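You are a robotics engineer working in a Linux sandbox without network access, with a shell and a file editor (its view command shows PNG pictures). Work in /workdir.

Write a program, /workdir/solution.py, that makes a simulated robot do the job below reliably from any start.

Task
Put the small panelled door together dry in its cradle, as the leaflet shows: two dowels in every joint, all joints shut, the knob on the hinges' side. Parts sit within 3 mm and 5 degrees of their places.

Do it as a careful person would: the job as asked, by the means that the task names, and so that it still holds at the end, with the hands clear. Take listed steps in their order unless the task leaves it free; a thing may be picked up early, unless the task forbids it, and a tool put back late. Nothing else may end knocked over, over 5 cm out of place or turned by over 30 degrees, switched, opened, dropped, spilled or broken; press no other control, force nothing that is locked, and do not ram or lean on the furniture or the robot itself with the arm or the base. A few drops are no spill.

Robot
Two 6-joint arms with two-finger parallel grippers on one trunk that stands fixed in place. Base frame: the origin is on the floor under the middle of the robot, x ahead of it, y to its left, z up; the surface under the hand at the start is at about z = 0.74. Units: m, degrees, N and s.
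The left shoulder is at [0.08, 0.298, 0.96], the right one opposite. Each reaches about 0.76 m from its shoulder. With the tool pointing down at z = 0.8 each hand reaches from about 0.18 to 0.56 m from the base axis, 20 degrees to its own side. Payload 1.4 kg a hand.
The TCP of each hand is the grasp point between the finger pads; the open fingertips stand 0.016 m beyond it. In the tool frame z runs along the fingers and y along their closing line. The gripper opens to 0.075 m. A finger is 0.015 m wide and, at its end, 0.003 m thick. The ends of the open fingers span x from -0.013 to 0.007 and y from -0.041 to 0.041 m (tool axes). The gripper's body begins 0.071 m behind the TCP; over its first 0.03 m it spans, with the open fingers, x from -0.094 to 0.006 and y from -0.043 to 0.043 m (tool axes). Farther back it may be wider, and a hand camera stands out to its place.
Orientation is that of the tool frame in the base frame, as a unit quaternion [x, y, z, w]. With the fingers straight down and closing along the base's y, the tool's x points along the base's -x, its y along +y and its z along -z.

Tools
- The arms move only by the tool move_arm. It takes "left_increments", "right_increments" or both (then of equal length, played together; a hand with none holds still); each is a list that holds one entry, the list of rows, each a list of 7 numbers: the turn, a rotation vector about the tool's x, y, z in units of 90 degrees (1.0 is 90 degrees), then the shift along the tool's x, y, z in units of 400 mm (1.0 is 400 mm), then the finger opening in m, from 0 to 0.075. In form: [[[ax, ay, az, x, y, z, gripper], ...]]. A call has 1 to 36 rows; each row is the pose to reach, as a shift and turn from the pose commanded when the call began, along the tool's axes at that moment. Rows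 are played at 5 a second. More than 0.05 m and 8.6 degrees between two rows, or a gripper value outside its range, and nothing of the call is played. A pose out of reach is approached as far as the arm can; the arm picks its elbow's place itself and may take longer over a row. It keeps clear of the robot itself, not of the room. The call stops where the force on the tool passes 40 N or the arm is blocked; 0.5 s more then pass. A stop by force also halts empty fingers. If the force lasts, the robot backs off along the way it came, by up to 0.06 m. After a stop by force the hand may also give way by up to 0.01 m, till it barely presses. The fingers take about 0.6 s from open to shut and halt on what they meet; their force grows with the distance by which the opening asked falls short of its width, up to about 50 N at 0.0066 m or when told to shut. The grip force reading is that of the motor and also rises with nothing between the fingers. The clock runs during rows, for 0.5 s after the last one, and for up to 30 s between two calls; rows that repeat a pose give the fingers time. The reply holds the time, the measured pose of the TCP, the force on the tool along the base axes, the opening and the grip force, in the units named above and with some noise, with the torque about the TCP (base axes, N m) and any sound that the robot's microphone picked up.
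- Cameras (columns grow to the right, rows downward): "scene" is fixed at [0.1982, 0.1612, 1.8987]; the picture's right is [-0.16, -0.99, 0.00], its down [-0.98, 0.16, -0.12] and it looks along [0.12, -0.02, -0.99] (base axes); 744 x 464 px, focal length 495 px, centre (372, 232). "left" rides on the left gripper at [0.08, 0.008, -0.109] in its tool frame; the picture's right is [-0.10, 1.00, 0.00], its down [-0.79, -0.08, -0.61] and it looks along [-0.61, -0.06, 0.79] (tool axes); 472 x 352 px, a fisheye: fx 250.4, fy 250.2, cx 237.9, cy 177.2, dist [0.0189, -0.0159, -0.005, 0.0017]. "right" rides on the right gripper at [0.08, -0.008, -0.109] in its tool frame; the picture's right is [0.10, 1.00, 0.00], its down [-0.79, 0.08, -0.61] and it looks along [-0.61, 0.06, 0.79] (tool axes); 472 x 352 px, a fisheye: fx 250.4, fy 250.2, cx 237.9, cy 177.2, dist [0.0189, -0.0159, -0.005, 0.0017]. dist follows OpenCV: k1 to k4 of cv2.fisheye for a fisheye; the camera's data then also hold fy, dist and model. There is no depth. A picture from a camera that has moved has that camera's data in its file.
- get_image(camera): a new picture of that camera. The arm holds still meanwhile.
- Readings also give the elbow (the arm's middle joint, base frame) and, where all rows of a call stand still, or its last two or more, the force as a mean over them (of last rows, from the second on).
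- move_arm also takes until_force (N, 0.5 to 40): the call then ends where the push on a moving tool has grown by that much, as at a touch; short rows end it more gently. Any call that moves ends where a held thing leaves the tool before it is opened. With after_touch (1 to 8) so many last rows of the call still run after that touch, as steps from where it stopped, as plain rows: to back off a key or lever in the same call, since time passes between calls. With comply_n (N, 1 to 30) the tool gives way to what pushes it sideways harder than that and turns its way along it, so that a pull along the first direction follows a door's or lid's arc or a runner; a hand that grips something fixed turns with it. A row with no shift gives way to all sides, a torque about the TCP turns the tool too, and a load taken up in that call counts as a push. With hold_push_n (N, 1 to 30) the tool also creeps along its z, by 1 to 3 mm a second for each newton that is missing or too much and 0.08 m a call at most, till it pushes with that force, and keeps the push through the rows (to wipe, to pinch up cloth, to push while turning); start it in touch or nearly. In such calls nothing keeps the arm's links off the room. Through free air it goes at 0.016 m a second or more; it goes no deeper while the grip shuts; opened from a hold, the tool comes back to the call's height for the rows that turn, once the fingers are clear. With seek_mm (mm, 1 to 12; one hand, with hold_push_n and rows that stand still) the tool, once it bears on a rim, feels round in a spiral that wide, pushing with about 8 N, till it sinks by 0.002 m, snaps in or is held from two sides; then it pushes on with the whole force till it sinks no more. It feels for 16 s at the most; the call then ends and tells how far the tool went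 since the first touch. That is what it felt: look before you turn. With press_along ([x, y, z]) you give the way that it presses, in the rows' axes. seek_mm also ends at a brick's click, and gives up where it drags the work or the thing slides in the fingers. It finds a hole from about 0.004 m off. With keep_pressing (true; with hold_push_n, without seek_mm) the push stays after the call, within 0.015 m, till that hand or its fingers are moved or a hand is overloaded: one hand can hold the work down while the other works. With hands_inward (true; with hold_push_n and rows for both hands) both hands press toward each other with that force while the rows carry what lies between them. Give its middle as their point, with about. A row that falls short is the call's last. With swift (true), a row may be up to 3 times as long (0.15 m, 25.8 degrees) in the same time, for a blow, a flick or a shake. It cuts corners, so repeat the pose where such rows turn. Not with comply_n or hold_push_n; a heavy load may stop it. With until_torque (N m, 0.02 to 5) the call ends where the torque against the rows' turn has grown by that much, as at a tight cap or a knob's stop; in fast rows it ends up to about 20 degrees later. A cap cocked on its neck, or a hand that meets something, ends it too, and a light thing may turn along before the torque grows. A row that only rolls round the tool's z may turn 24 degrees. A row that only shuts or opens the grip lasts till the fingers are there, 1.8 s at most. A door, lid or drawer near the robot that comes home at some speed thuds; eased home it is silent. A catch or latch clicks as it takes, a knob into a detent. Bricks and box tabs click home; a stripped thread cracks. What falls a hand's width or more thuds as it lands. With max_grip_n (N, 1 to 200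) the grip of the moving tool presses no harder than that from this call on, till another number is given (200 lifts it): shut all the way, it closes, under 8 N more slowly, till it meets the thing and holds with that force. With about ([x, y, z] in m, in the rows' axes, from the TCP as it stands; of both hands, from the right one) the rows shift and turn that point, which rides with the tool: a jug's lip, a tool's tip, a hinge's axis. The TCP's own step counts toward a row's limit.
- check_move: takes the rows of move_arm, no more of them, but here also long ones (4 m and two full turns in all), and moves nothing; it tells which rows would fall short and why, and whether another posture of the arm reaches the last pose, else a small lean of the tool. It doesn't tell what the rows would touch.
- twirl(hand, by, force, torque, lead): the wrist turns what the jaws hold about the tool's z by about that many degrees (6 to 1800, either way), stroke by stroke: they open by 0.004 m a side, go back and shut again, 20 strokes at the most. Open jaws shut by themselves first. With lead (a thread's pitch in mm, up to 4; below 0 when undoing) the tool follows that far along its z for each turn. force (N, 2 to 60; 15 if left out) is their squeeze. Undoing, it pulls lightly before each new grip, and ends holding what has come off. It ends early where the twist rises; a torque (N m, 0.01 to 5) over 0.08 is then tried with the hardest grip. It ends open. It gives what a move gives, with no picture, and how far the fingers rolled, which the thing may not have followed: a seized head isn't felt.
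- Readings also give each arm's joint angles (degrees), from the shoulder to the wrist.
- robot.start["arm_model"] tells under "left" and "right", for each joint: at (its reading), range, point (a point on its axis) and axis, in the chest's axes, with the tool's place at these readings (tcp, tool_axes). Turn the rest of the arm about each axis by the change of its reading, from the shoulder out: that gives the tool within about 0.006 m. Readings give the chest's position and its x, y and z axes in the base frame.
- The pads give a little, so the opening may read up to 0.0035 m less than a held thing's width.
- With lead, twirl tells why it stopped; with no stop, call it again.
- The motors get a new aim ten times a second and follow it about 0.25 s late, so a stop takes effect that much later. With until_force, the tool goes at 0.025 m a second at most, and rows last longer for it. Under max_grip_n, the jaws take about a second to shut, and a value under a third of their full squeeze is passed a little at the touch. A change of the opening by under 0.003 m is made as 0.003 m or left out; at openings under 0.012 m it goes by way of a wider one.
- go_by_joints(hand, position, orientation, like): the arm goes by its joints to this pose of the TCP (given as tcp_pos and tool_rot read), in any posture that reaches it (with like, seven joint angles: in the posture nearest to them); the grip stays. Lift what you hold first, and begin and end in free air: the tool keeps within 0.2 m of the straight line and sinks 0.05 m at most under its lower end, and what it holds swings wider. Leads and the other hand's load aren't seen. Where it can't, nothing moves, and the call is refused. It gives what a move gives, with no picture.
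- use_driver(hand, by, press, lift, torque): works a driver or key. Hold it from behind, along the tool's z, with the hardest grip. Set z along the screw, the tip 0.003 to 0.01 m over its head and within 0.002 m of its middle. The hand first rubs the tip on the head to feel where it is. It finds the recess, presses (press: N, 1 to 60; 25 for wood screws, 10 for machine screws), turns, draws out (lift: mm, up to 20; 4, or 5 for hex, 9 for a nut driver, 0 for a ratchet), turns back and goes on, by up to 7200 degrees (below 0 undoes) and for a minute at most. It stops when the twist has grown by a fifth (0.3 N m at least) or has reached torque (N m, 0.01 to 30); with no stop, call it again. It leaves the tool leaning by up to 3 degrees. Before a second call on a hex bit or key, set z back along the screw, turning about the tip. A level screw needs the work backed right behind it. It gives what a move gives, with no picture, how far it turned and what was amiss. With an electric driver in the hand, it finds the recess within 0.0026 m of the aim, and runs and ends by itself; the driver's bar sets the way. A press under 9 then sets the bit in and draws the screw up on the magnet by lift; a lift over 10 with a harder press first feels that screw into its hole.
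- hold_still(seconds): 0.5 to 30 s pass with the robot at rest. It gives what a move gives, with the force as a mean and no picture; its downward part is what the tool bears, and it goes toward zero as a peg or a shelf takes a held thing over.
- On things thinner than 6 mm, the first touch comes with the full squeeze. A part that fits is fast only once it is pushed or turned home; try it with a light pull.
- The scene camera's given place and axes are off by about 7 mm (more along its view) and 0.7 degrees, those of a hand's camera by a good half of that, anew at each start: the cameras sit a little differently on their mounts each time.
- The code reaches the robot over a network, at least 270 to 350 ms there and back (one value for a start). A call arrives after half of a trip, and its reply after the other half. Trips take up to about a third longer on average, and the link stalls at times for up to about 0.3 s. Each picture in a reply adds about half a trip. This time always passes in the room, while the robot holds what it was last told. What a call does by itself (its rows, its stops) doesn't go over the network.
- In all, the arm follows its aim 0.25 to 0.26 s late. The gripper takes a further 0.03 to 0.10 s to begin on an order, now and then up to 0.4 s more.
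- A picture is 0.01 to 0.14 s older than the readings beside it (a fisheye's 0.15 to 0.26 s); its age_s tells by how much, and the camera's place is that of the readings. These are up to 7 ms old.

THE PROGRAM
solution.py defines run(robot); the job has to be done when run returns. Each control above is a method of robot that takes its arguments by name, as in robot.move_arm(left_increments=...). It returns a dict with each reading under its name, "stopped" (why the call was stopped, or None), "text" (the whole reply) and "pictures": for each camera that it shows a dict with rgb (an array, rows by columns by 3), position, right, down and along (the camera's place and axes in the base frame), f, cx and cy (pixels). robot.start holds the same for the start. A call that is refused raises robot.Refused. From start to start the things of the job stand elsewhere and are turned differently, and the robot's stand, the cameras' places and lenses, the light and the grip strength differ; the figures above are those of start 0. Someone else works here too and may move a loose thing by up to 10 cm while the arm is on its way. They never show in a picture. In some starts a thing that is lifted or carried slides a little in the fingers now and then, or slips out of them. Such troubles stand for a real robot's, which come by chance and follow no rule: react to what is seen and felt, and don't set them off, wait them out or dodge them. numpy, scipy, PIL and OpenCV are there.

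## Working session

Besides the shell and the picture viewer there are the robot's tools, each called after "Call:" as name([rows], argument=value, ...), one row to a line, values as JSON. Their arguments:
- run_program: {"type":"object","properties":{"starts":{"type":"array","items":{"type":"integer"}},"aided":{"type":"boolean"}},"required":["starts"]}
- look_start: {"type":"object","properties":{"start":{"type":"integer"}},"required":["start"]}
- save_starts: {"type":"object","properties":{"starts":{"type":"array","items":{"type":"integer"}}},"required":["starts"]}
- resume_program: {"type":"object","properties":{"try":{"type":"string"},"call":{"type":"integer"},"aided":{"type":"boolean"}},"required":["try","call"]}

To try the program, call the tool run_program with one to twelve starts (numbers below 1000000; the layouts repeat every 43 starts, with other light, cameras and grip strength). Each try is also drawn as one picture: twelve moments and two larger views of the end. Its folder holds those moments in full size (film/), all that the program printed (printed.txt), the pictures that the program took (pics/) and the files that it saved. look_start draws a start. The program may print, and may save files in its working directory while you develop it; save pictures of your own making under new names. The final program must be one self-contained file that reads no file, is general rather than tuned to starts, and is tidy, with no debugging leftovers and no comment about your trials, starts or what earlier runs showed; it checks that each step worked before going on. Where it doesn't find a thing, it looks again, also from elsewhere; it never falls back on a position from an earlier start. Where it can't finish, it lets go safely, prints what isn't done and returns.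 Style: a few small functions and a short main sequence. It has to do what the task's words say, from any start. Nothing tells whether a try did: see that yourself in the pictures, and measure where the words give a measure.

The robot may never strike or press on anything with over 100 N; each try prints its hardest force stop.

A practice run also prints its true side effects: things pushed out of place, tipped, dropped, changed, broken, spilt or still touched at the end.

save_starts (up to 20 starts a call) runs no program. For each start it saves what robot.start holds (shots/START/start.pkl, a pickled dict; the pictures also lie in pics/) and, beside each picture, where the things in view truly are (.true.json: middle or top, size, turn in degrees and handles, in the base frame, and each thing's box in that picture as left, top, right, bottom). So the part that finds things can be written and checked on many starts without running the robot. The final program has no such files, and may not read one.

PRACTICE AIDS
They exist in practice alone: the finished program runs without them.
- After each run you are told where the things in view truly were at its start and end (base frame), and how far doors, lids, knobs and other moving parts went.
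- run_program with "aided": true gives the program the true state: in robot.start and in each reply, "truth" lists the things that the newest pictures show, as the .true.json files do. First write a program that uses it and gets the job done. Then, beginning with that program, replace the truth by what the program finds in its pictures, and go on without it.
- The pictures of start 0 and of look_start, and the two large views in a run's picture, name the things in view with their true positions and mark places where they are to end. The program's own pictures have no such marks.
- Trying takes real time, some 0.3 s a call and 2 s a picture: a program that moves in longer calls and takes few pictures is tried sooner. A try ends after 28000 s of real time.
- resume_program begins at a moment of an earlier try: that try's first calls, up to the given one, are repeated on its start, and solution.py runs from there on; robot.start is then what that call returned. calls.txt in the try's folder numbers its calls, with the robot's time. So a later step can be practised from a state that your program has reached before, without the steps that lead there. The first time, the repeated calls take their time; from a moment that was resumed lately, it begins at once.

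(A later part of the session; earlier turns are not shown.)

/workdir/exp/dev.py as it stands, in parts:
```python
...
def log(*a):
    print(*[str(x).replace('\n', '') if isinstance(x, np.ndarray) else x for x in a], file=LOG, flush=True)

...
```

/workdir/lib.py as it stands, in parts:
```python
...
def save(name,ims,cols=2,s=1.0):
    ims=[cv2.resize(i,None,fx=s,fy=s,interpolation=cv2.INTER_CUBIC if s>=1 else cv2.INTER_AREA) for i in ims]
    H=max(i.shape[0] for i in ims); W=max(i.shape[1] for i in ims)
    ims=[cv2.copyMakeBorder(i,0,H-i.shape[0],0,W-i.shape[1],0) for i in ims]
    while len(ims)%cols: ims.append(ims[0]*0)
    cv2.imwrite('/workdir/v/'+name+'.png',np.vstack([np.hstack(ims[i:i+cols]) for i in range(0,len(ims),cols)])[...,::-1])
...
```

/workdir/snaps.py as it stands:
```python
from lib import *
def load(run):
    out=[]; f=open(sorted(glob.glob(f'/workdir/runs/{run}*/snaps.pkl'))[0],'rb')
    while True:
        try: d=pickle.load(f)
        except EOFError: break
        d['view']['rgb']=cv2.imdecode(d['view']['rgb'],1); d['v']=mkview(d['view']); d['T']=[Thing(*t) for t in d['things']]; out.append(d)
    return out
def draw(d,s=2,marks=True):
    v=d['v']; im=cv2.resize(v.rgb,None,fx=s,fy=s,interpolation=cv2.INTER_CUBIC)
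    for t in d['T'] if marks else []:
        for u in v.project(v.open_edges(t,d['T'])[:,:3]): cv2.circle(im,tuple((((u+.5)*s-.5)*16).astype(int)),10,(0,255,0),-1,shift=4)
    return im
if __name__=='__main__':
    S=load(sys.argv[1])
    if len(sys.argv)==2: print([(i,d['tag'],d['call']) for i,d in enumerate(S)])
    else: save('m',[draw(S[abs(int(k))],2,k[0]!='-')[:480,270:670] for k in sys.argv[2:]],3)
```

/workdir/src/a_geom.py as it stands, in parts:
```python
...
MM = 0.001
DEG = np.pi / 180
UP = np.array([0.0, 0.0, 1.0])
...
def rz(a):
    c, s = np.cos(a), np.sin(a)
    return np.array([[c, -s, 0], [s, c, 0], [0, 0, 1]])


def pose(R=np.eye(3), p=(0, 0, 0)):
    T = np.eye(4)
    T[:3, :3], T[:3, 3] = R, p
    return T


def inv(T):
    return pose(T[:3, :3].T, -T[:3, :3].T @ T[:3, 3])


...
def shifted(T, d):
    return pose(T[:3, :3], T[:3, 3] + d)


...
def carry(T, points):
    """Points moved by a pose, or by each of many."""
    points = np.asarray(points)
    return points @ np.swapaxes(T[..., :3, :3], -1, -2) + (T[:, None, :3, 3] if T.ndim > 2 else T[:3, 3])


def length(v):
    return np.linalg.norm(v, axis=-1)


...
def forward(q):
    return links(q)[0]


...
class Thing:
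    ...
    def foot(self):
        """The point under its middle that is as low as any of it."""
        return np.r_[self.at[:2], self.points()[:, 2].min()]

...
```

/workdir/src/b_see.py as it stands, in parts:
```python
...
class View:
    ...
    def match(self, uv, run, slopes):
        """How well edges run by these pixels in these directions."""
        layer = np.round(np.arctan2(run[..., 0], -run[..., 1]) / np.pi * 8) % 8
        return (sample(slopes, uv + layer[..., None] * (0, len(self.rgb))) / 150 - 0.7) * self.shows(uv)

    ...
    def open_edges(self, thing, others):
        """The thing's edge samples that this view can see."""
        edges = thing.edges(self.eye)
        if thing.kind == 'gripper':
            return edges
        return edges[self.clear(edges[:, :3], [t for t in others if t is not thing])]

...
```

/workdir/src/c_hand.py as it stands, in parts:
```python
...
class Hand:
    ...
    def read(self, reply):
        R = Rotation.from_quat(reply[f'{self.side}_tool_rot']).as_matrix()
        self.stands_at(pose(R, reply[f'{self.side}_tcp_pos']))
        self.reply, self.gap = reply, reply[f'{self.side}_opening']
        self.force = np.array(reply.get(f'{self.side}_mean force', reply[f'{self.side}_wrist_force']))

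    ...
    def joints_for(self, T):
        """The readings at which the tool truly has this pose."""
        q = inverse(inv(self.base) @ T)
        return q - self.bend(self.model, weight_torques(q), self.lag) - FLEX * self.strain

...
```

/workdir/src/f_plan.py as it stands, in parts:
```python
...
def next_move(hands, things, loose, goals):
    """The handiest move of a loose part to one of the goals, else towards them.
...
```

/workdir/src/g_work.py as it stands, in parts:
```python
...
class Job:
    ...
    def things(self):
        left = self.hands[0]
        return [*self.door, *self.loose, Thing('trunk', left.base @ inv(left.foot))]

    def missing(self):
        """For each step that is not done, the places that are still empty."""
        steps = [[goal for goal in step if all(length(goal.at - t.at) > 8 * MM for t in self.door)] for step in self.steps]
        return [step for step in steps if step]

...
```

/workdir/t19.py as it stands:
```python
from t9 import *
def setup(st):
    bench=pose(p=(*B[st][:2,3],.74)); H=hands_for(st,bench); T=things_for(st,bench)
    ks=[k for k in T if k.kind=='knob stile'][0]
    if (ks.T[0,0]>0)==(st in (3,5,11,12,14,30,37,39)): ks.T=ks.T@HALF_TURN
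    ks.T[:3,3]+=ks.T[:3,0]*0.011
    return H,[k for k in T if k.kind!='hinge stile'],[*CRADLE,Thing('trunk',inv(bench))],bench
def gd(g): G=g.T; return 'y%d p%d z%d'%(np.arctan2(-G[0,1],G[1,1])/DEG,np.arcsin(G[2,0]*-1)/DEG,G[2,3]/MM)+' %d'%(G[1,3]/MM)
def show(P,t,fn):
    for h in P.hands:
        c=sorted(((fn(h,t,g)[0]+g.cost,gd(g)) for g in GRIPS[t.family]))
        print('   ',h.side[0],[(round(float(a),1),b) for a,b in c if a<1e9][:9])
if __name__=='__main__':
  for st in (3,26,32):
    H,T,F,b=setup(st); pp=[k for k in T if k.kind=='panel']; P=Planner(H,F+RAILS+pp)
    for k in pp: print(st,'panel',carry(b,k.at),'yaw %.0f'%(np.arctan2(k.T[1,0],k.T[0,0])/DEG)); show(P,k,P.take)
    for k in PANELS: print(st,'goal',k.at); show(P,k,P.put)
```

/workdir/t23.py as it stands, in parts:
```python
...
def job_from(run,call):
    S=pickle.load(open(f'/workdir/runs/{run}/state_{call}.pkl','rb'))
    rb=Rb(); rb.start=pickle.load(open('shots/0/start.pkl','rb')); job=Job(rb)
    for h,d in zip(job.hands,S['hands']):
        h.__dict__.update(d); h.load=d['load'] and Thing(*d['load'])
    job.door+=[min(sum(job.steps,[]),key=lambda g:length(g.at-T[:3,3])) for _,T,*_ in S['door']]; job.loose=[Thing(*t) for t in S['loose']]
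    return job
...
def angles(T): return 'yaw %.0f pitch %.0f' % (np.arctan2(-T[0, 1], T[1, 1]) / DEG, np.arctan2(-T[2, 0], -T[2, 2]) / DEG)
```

View /workdir/v/m.png

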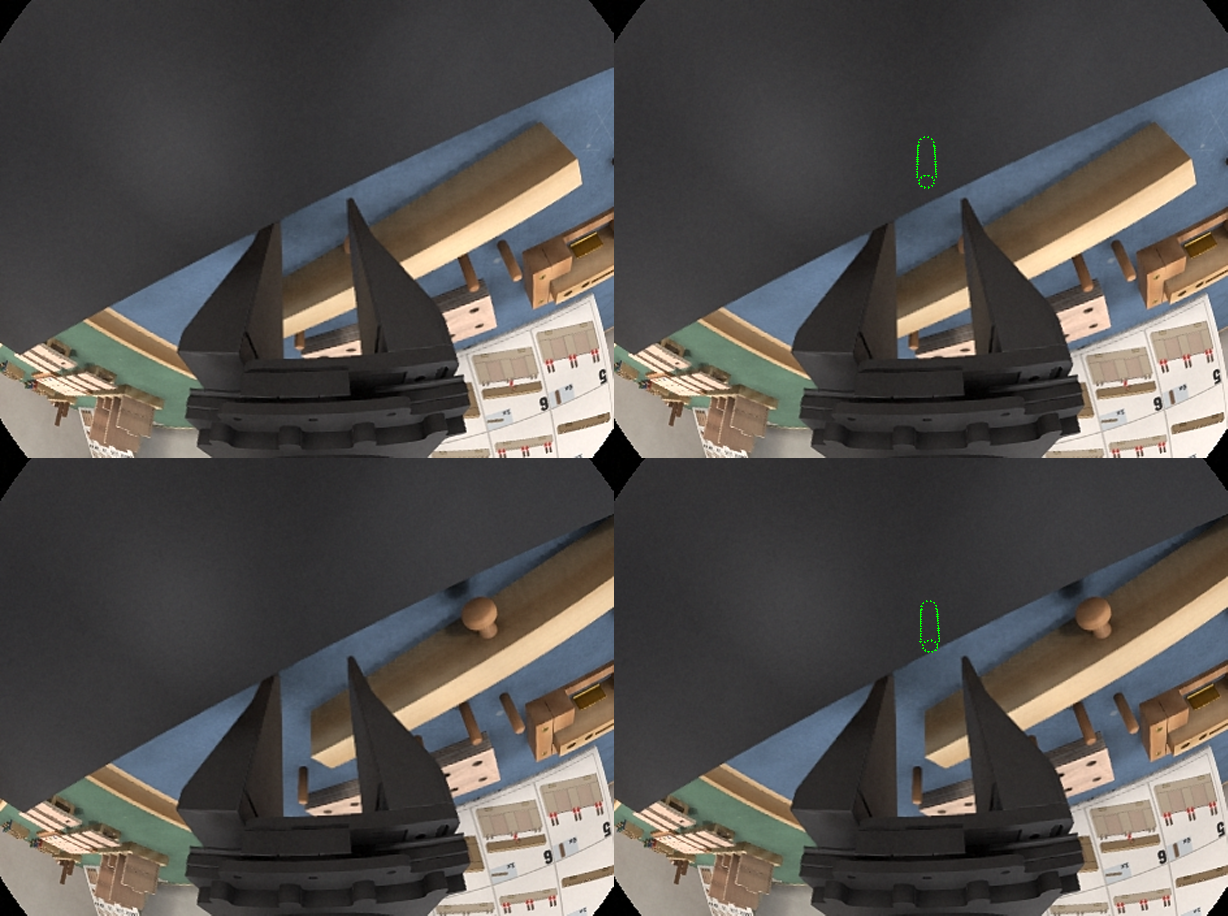

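```bash
cd /workdir; cat > t39.py <<'E'
from snaps import *
from t23 import job_from
job=job_from('042_start58',111); trunk=job.things[-1]
S=load('042_start58'); out=[]
sel=[d for d in S if 111<=d['call']<=118 and d['tag']=='hover'][:1]+[d for d in S if d['tag']=='survey' and d['call']<80][3:4]+[d for d in S if 313<=d['call']<=322 and d['tag']=='hover'][:1]+[d for d in S if d['tag']=='survey' and d['call']<80][7:8]
for d in sel:
    print(d['call'],carry(inv(trunk.T),d['v'].eye)/MM,[carry(inv(trunk.T),t.at)/MM for t in d['T']])
    d['T']=d['T']+[trunk]; out.append(draw(d,1.3))
save('m',out,2)
E
OMP_NUM_THREADS=1 python t39.py
```

```text
115 [ 134.1  -113.48  911.31] [array([ 215.85, -167.34,  755.34])]
72 [ 439.11  109.21 1063.43] []
317 [239.51 -48.66 887.86] [array([ 217.1 , -167.96,  755.92])]
72 [ 245.06  423.88 1032.39] []
```

View /workdir/v/m.png

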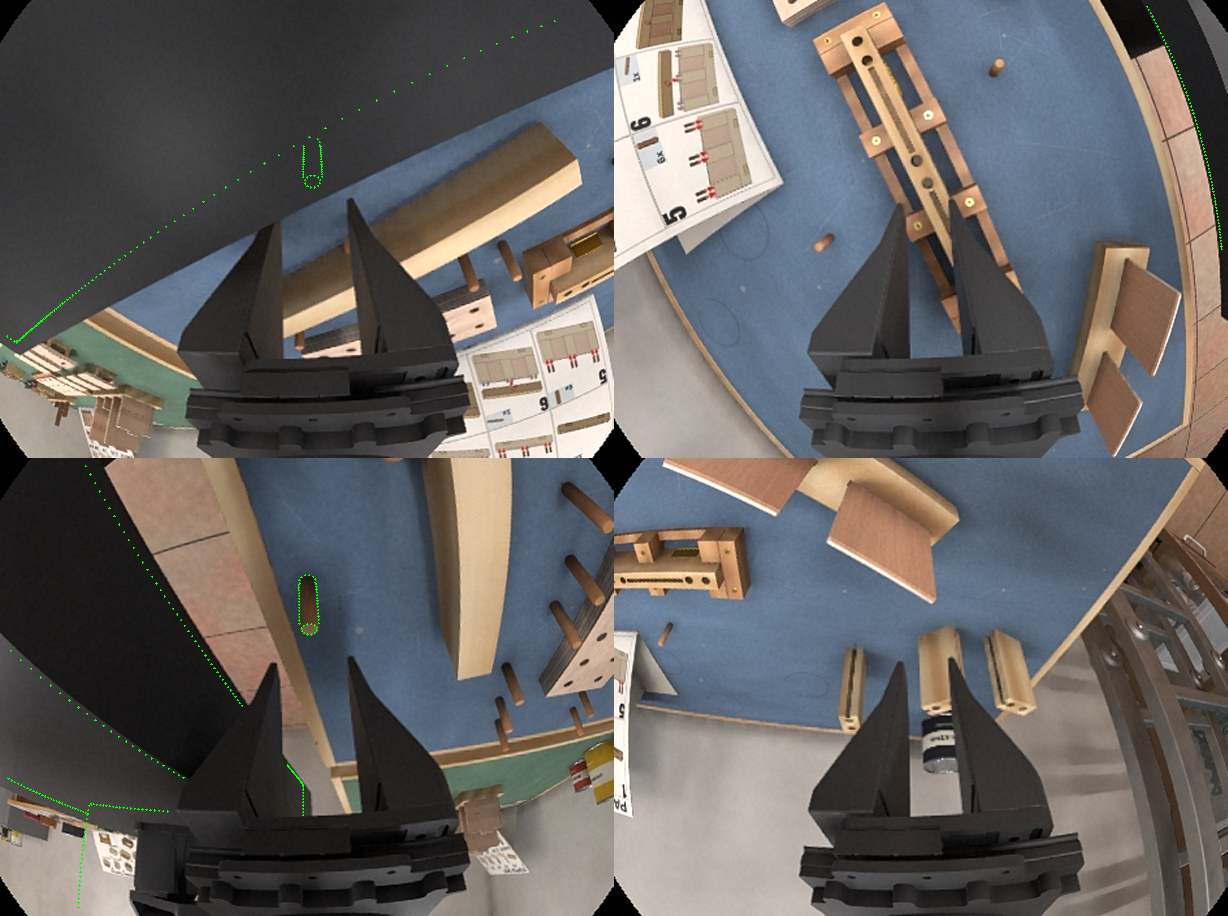

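```bash
cd /workdir; awk '/^MOVE @1037/{f=1} f' runs/042_start58/log.txt | grep -v steer | cut -c1-150 | head -14; awk '/^MOVE @787/{f=1} f' runs/042_start64/log.txt | grep -v steer | cut -c1-150| head -12; cat > t40.py <<'E'
from snaps import *
out=[]
for run,a in (('042_start58',1037),('042_start64',787)):
    S=load(run); sel=[d for d in S if d['call']>a and d['tag']=='load'][:2]
    for d in sel: print(d['call'],[(t['name'],t['centre'],t['yaw'],t['tilt']) for t in d['truth'] if 'knob' in t['name'] or ('dowel' in t['name'] and t['tilt']>20)])
    out+=[draw(d,1.3) for d in sel]
save('m',out,2)
E
OMP_NUM_THREADS=1 python t40.py
```

```text
MOVE @1037 left knob stile [-149.  -276.5   22.5] yaw -80 pitch 30 -> [  0.    0.  177.5] yaw -90 pitch 30 cost 5.6
    route 0 [0. 7.] [10. 20. 30. 40. 50. 60. 70. 80. 80. 80. 70. 30.  0.  0.] least 20
    route 0.06 [0. 7.] [0. 0. 0. 0. 0. 0. 0. 0. 0. 0. 0. 0. 0. 0.] least 20
  hover [ 1.4 -0.  -0.3  0.1 -1.1 -0. ] 0.52 147
  hover [ 1.5 -0.3 -0.3  0.1 -1.1 -0. ] 0.52 147
  shut 23.8 [-0.5  0.1 -2.3 -0.  -0.1 -0.1]
  load [ 0.   0.   0.4 -0.1  0.3 -0.1] 0.43 92
    route 0 [70.3  0. ] [0. 0. 0. 0. 0. 0. 0. 0. 0. 0. 0. 0. 0. 0.] least 30
  load [ 0.   0.1  0.1 -0.  -0.1 -0. ] 0.35 92
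  TURNED [np.float64(0.0), np.float64(0.0), np.float64(0.0), np.float64(0.0), np.float64(0.07), np.float64(0.14), np.float64(0.34), np.float64(0.37), 
  trouble in a move: the knob stile has turned in the fingers
    route 0 [ 0.  40.7] [ 0.  0.  0.  0.  0. 10. 10. 10. 10. 10. 10. 10.  0.  0.  0.  0.  0.  0.  0.] least 28
TROUBLE the left arm does not follow @ 1061
    route 0 [62.   0.3] [ 0.   0.   0.  10.  30.  30.  30.  30.  30.  30.  20.  20.  20.  10.  10.  10.  10.  10.   0.2  0.5  0.7  0.9  1.   1.2  1.3 
MOVE @787 right dowel [  89.1 -262.8    5. ] yaw 16 pitch -0 -> table [-128.4   13.     4.6] yaw 90 pitch -0 cost 14.2
    route 0 [40.  42.4] [30. 30. 30. 30. 30. 30. 20. 20. 20. 20.  0.  0.  0.] least 28
  hover [-2.9 -1.6 -0.1  0.  -0.   0.9] 0.53 41
  hover [-2.9 -1.6 -0.1  0.  -0.   1. ] 0.53 41
  shut 8.6 [-0.7 -1.5 -0.9 -0.1  0.   0.1]
  load [-0.2  0.4 -0.   0.1  0.  -0.1] 0.54 11
    route 0 [69.7  0. ] [  0.   0.  40.  90. 120. 140. 140. 140. 140. 140. 140. 130. 120.  80.  40.   0.] least 30
    route 0.06 [69.7  0. ] [  0.  40. 100. 140. 140. 140. 140. 140. 140. 100.  80.  80.  60.  40.   0.   0.] least 30
    route 0.12 [69.7  0. ] [  0.  40. 100. 140. 140. 140. 110.  90.  50.  40.   0.   0.   0.   0.   0.   0.] least 30
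    route 0.18 [69.7  0. ] [  0.  70. 100. 100. 100.  80.  60.  30.  70.  80.  80.  80.  50.  10.   0.   0.] least 30
  load [ 0.3 -0.   0.5 -0.  -0.1 -0. ] 0.31 25
  SLID [ 0.3 -0.1  6.8 -0.   1.4  0. ] 0.36
1053 [('knob stile', [0.271, -0.075, 0.763], -80.0, 1)]
1056 [('knob stile', [0.364, 0.202, 0.957], -90.0, 1)]
800 [('knob stile', [0.191, -0.199, 0.762], -91.0, 0), ('fluted dowel', [0.486, -0.195, 0.745], -73.0, 90)]
803 [('knob stile', [0.191, -0.199, 0.762], -91.0, 0), ('fluted dowel', [0.269, 0.086, 0.819], 0.0, 90)]
```

View /workdir/v/m.png

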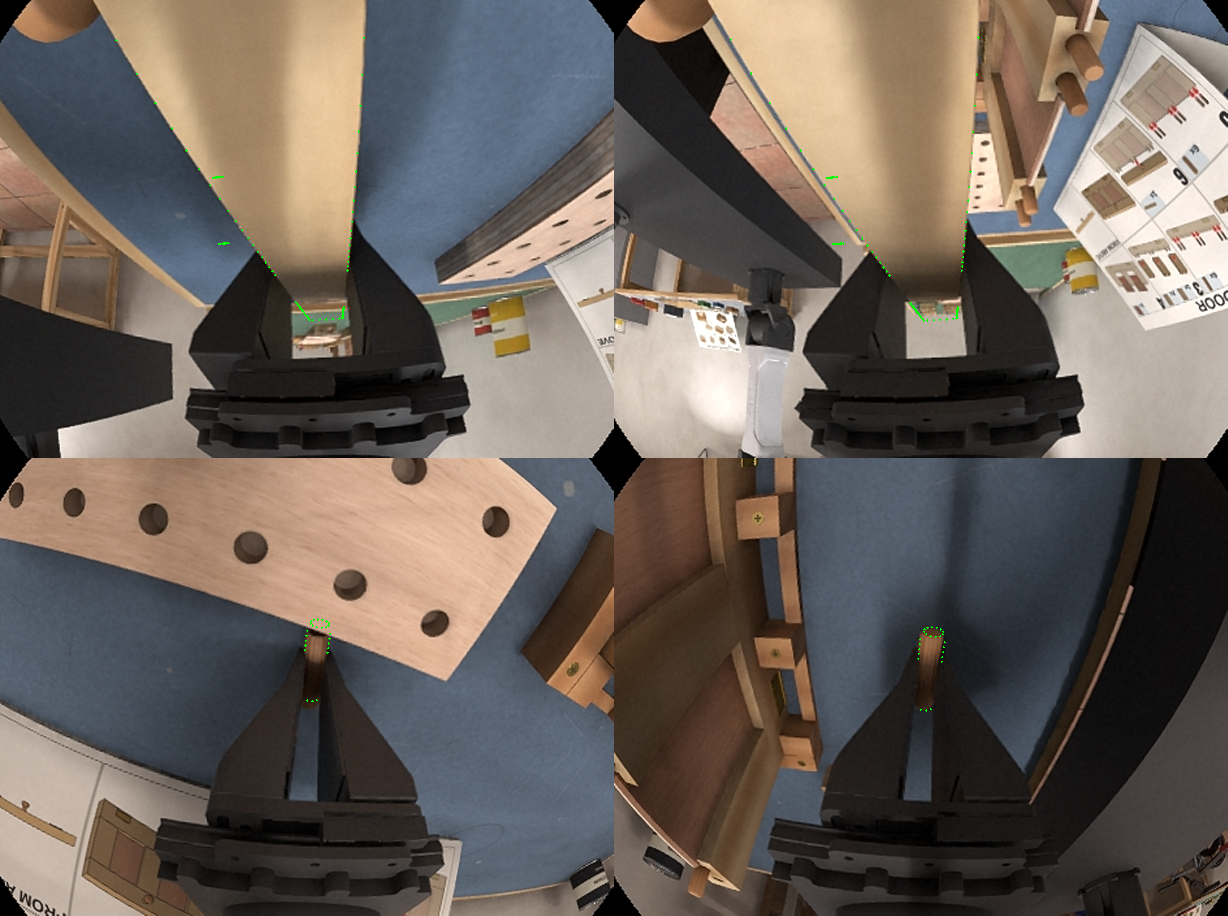

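```bash
cd /workdir; cat > t41.py <<'E'
import glob,re,collections,numpy as np
D=collections.defaultdict(list)
for f in sorted(glob.glob('runs/04[012]*/log.txt')):
    for l in open(f):
        m=re.match(r'    earlier (.*?) \[(.*?)\] (\S+) (\w+)',l)
        if m: D['earlier '+m[1]].append((float(m[3]),m[4],f[5:-8]))
        m=re.match(r'    (leaflet|rack|knob stile|stand|rail|dowel) \[.*?\] tilt \d+ (\S+) .* (True|\[ True\])$',l.strip('\n'))
        if m: D['fresh '+m[1]].append((float(m[2]),'False',f[5:-8]))
        m=re.match(r'    panel (\S+) (\d+)',l)
        if m: D['fresh panel'].append((float(m[1]),'False',f[5:-8]))
for k,v in sorted(D.items()):
    s=sorted(a for a,g,_ in v if g=='False'); print(k,len(s),s[:8],'med',np.median(s),'gone',[a for a,g,_ in v if g=='True'][:8])
for kind in ('dowel','rail','stile','panel'):
    H=[];L=[]
    for f in sorted(glob.glob('runs/04[12]*/log.txt')):
        for blk in re.split(r'\n(?=(?:AGAIN )?MOVE)',open(f).read())[1:]:
            if kind not in blk.split('[')[0]: continue
            h=re.findall(r'\n  hover \[.*?\] (\S+) (\d+)',blk); H+=[(max(float(a) for a,b in h))] if h and int(h[0][1])>=15 else []
            h=re.findall(r'\n  load \[.*?\] (\S+) (\d+)',blk); L+=[float(h[1][0])] if len(h)>1 else []
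    print(kind,'hover',sorted(H)[:12],np.median(H),'inspect',sorted(L)[:10],np.median(L))
E
python t41.py
```

```text
earlier dowel 156 [0.12, 0.33, 0.34, 0.67, 0.68, 0.68, 0.69, 0.7] med 0.86 gone [0.09]
earlier end rail 18 [0.65, 0.66, 0.67, 0.67, 0.68, 0.69, 0.72, 0.73] med 0.765 gone []
earlier knob stile 25 [0.47, 0.71, 0.74, 0.76, 0.77, 0.78, 0.79, 0.8] med 0.82 gone [0.04]
earlier leaflet 27 [0.57, 0.58, 0.59, 0.59, 0.61, 0.61, 0.62, 0.63] med 0.68 gone []
earlier middle rail 11 [0.66, 0.67, 0.67, 0.77, 0.78, 0.78, 0.78, 0.79] med 0.78 gone []
earlier panel 35 [0.27, 0.37, 0.53, 0.53, 0.54, 0.58, 0.59, 0.6] med 0.65 gone [0.03, 0.05]
earlier rack 27 [0.81, 0.86, 0.87, 0.88, 0.89, 0.89, 0.89, 0.9] med 0.93 gone []
earlier stand 25 [0.63, 0.65, 0.68, 0.68, 0.68, 0.7, 0.7, 0.7] med 0.73 gone [0.12]
fresh dowel 297 [0.37, 0.44, 0.51, 0.56, 0.59, 0.6, 0.61, 0.65] med 0.86 gone []
fresh knob stile 24 [0.71, 0.74, 0.76, 0.77, 0.78, 0.78, 0.79, 0.79] med 0.82 gone []
fresh leaflet 24 [0.58, 0.6, 0.6, 0.62, 0.63, 0.63, 0.63, 0.64] med 0.65 gone []
fresh panel 98 [0.08, 0.08, 0.09, 0.1, 0.11, 0.11, 0.11, 0.12] med 0.63 gone []
fresh rack 24 [0.82, 0.83, 0.84, 0.85, 0.85, 0.86, 0.86, 0.87] med 0.9 gone []
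fresh rail 72 [0.48, 0.54, 0.6, 0.62, 0.64, 0.64, 0.64, 0.65] med 0.765 gone []
fresh stand 24 [0.62, 0.63, 0.64, 0.65, 0.65, 0.65, 0.66, 0.66] med 0.71 gone []
dowel hover [0.0, 0.05, 0.34, 0.35, 0.38, 0.38, 0.41, 0.42, 0.44, 0.46, 0.52, 0.53] 0.85 inspect [0.31, 0.43, 0.48, 0.51, 0.56, 0.57, 0.57, 0.59, 0.6, 0.61] 0.86
rail hover [0.7, 0.72, 0.74, 0.75, 0.77, 0.77, 0.77, 0.79, 0.79, 0.79, 0.79, 0.79] 0.9 inspect [0.42, 0.48, 0.5, 0.51, 0.59, 0.59, 0.62, 0.62, 0.65, 0.67] 0.8
stile hover [0.52, 0.86, 0.89, 0.89, 0.9, 0.94, 0.95, 0.97, 0.97, 0.99] 0.9199999999999999 inspect [0.35, 0.86, 0.93, 0.94, 0.94, 0.96, 0.97, 0.99, 1.0, 1.0] 0.95
panel hover [0.35, 0.36, 0.36, 0.41, 0.42, 0.42, 0.43, 0.44, 0.44, 0.46, 0.49, 0.5] 0.545 inspect [0.38, 0.51, 0.55, 0.58, 0.59, 0.61, 0.63, 0.64, 0.65, 0.67] 0.71
```

```bash
cd /workdir; awk '/^MOVE @404/{f=1} f' runs/042_start57/log.txt | cut -c1-150 | head -12; cat > t42.py <<'E'
from t23 import *
job=job_from('042_start57',404)
m=next_move(job.hands,job.things,job.loose,job.missing()[0]); h=m.hand
print(m.thing.kind,m.thing.at/MM,angles(m.start),m.cost)
for z in (0,20,50): print(h.joints_for(shifted(m.start,z*MM*UP))/DEG, (h.foot@forward(h.joints_for(shifted(m.start,z*MM*UP))))[:3,3]/MM)
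print(h.model[6:12]/DEG)
E
OMP_NUM_THREADS=1 python t42.py; sed -n '405,412p' runs/042_start57/calls.txt | cut -c1-300; ls runs/042_start57 | head -20
```

```text
MOVE @404 left end rail [ 24.5 403.9  55. ] yaw 127 pitch 28 -> [   0. -125.  100.] yaw -90 pitch 28 cost 10.5
    route 0 [50.7 23.6] [20.  20.  20.  20.  20.  20.  20.  20.  20.  20.  20.  20.  20.  20.  20.  10.  10.   0.   0.   0.   0.   0.   0.   0.   0.  
  truth new 409 end rail [494. 195. 840.] -92.0 0
  hover [ 0.3  1.6 -0.8 -0.1  0.2 -0.5] 0.93 218
    grooves [0.9 0. ]
  shades end rail [88.4  0. ]
      steer 42.72885531166488 [19.   5.3 -3.2] [-0.2 -1.   2.6 -6.7  0.3  0.2]
      steer 36.72885531166488 [22.   7.5 -1.5] [ 0.1 -0.6  1.3 -6.6  0.   0. ]
      steer 24.72885531166488 [14.8  5.2 10.2] [ 0.  -3.   3.1 -5.6  0.1 -0.4]
  trouble in a move: the fingers have landed on something
TROUBLE the fingers have landed on something @ 412
    route 0 [54.9  0. ] [0. 0. 0. 0. 0. 0. 0. 0. 0. 0. 0. 0. 0. 0. 0. 0. 0. 0. 0. 0. 0. 0. 0. 0. 0. 0. 0. 0. 0. 0. 0. 0. 0. 0.] least 30
end rail [ 24.5  403.89  55.  ] yaw 127 pitch 28 10.480625641079543
[ 16.06  61.03 -45.45  -8.85  27.51 115.78] [523.19 476.69 839.46]
[ 16.04  61.2  -50.33  -4.14  27.51 115.8 ] [523.4  476.6  859.46]
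[ 16.02  64.06 -62.76   5.45  27.5  115.82] [523.84 476.52 889.53]
[ 0.    0.79 -0.91  4.59 -0.82 -2.66]
405 802.6 s move_arm
406 810.6 s move_arm
407 811.9 s move_arm
408 813.4 s move_arm
409 813.7 s get_image
410 815.4 s move_arm
411 816.8 s move_arm
412 818.1 s move_arm
calls.txt
film
film.png
log.txt
pics
printed.txt
snaps.pkl
solution.py
state_114.pkl
state_152.pkl
state_189.pkl
state_247.pkl
state_285.pkl
state_321.pkl
state_368.pkl
state_404.pkl
state_497.pkl
state_597.pkl
state_78.pkl
```

```bash
cd /workdir; grep -n -e MOVE -e TROUBLE -e trouble -e "set down" -e END runs/042_start54/log.txt | tail -19 | cut -c1-150; grep -n "^  seen middle" runs/042_start54/log.txt | tail -5;  grep -B9 -A3 "trouble in a move: the left arm does not reach" runs/042_start54/log.txt | grep -v steer| cut -c1-200 | head -14
```

```text
376:MOVE @316 right end rail [142.8 -11.5  55. ] yaw 32 pitch 52 -> [   0. -125.  100.] yaw -0 pitch 52 cost 3.8
416:MOVE @355 left end rail [102.1 243.   55. ] yaw 47 pitch 28 -> [  0. 125. 100.] yaw -90 pitch 28 cost 5.2
456:MOVE @393 left middle rail [ 31.1 238.6  55. ] yaw -90 pitch 15 -> [  0.   0. 100.] yaw -0 pitch 15 cost 2.4
505:MOVE @438 left panel [-152.9  328.    66.5] yaw 117 pitch -32 -> [  0.  -62.5  99. ] yaw 90 pitch -32 cost 11.2
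519:  trouble in a move: the left arm does not reach there
528:  set down [-0.1  0.1 -0.4  0.1 -0.1  0.1]
529:TROUBLE the left arm does not reach there @ 465
648:TROUBLE a panel is missing @ 545
768:MOVE @630 left panel [-151.1  328.3   65.7] yaw -64 pitch 32 -> [  0.  -62.5  99. ] yaw -90 pitch 32 cost 10.8
839:MOVE @680 left panel [-98.1 220.8  66.5] yaw -64 pitch 24 -> [ 0.  62.5 99. ] yaw -90 pitch 24 cost 7.2
922:MOVE @739 right dowel [ 122.  -270.    20.3] yaw 10 pitch 20 -> [   0. -136.  155.] yaw 30 pitch 20 cost 3.3
959:MOVE @774 right dowel [ 118.3 -457.1   20.5] yaw -16 pitch 20 -> [   0. -114.  155.] yaw 75 pitch 20 cost 3.6
998:MOVE @810 right dowel [  46.9 -510.3   20.6] yaw -18 pitch 32 -> [  0.  11. 155.] yaw 60 pitch 32 cost 4.7
1064:MOVE @870 right dowel [-124.6 -424.6   19.9] yaw -10 pitch 32 -> [  0. -11. 155.] yaw 75 pitch 32 cost 5.1
1134:MOVE @932 left dowel [-101.6 -300.8   20.6] yaw -64 pitch 44 -> [  0. 136. 155.] yaw -15 pitch 44 cost 5.8
1202:MOVE @990 right dowel [ -17.6 -489.9   20.6] yaw -23 pitch 44 -> [  0. 114. 155.] yaw 45 pitch 44 cost 6.2
1264:MOVE @1040 left knob stile [-236.4  -97.8   22.5] yaw -88 pitch -15 -> [  0.    0.  177.5] yaw 90 pitch -15 cost 6.0
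1313:TROUBLE no hand gets at the middle rail @ 1084
1315:END []
647:  seen middle rail [  0. 100.] -0.3 [ 0.   0.  -0.  -0.1  0.1  0.2] 0.67 494
767:  seen middle rail [  0. 100.] -0.3 [-0.   0.1 -0.  -0.   0.1  0.1] 0.66 484
919:  seen middle rail [  0. 100.] -0.5 [-0.4  0.2 -0.  -0.   0.1 -0. ] 0.62 347
1255:  seen middle rail [  0. 100.] -0.4 [-0.2 -0.  -0.1 -0.1  0.1 -0.1] 0.61 343
1311:  seen middle rail [  0. 100.] 1.9 [-0.2 -0.   2.  -0.1 -0.  -0. ] 0.59 230
  shut 4.0 [-0.  -0.   0.3 -0.  -0.2  0.2]
  load [ 0.2 -0.  -0.2  0.4 -0.  -0.1] 0.73 106
  trouble in a move: the left arm does not reach there
    route 0 [145.8 115.6] [0. 0. 0. 0.] least 30
```

```bash
cd /workdir; sed -n '1303,1313p' runs/042_start54/log.txt | cut -c1-120; grep -e "earlier panel" -e "^    panel" runs/042_start54/log.txt | cut -c1-100;  cat > t40.py <<'E'
from snaps import *
S=load('042_start54'); out=[draw(d,1.3) for d in S if d['call']>1070 and d['tag']=='door'][:2]
sv=[d for d in S if d['tag']=='survey' and 465<d['call']<546]
P=Thing('panel',pose(rz(27*DEG),np.array([-151.1,328.3,65.7])*MM))
sv=sorted(sv,key=lambda d:-len(d['v'].open_edges(P,[]))/length(d['v'].eye-P.at))[:2]
for d in sv: d['T']=[P]; out.append(draw(d,1.3)); print([(t['centre'],t['yaw'],t['tilt']) for t in d['truth'] if 'panel' in t['name']])
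save('m',out,2)
E
OMP_NUM_THREADS=1 python t40.py
```

```text
== checkpoint 1075 t=2083 rss 290 cpu 176
    route 0 [53.  0.] [20. 20. 20. 20. 20. 20. 20. 20. 20. 20. 20. 20. 20. 20. 20. 20. 20. 10. 10. 10. 10.] least 30
  truth new 1080 knob stile [483.  70. 917.] -90.0 0
  locate [ 2.2 -0.2 -0.5 -0.1  0.3 -0.1] 0.69 866
    route 0 [0. 0.] [10. 10. 10. 10. 10.  0.  0.  0.  0.  0.  0.] least 29
  locate [ 2.1 -0.6 -0.3  0.1  0.3  0. ] 0.67 852
  seen end rail [-125.  100.] -1.1 [ 0.  -0.4 -0.8 -0.2  0.  -0.2] 0.77 263
  seen end rail [125. 100.] -0.7 [ 0.   0.1 -0.9  0.   0.   0.2] 0.64 263
  seen middle rail [  0. 100.] 1.9 [-0.2 -0.   2.  -0.1 -0.  -0. ] 0.59 230
  seen knob stile [  0.  177.5] 0.0 [ 0.   0.2 -0.  -0.   0.1 -0. ] 0.8 412
TROUBLE no hand gets at the middle rail @ 1084
    panel 0.61 1525
    panel 0.6 1351
    earlier panel [-98.  220.4  66.6] 0.64 False
    earlier panel [-149.   328.5   66.2] 0.27 False
    panel 0.63 1191
    panel 0.32 554
    earlier panel [-97.9 220.9  66.4] 0.65 False
    panel 0.68 1142
    panel 0.36 1070
[([0.344, 0.397, 0.806], -64.0, 2), ([0.397, 0.29, 0.806], -64.0, 0)]
[([0.344, 0.397, 0.806], -64.0, 2), ([0.397, 0.29, 0.806], -64.0, 0)]
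```

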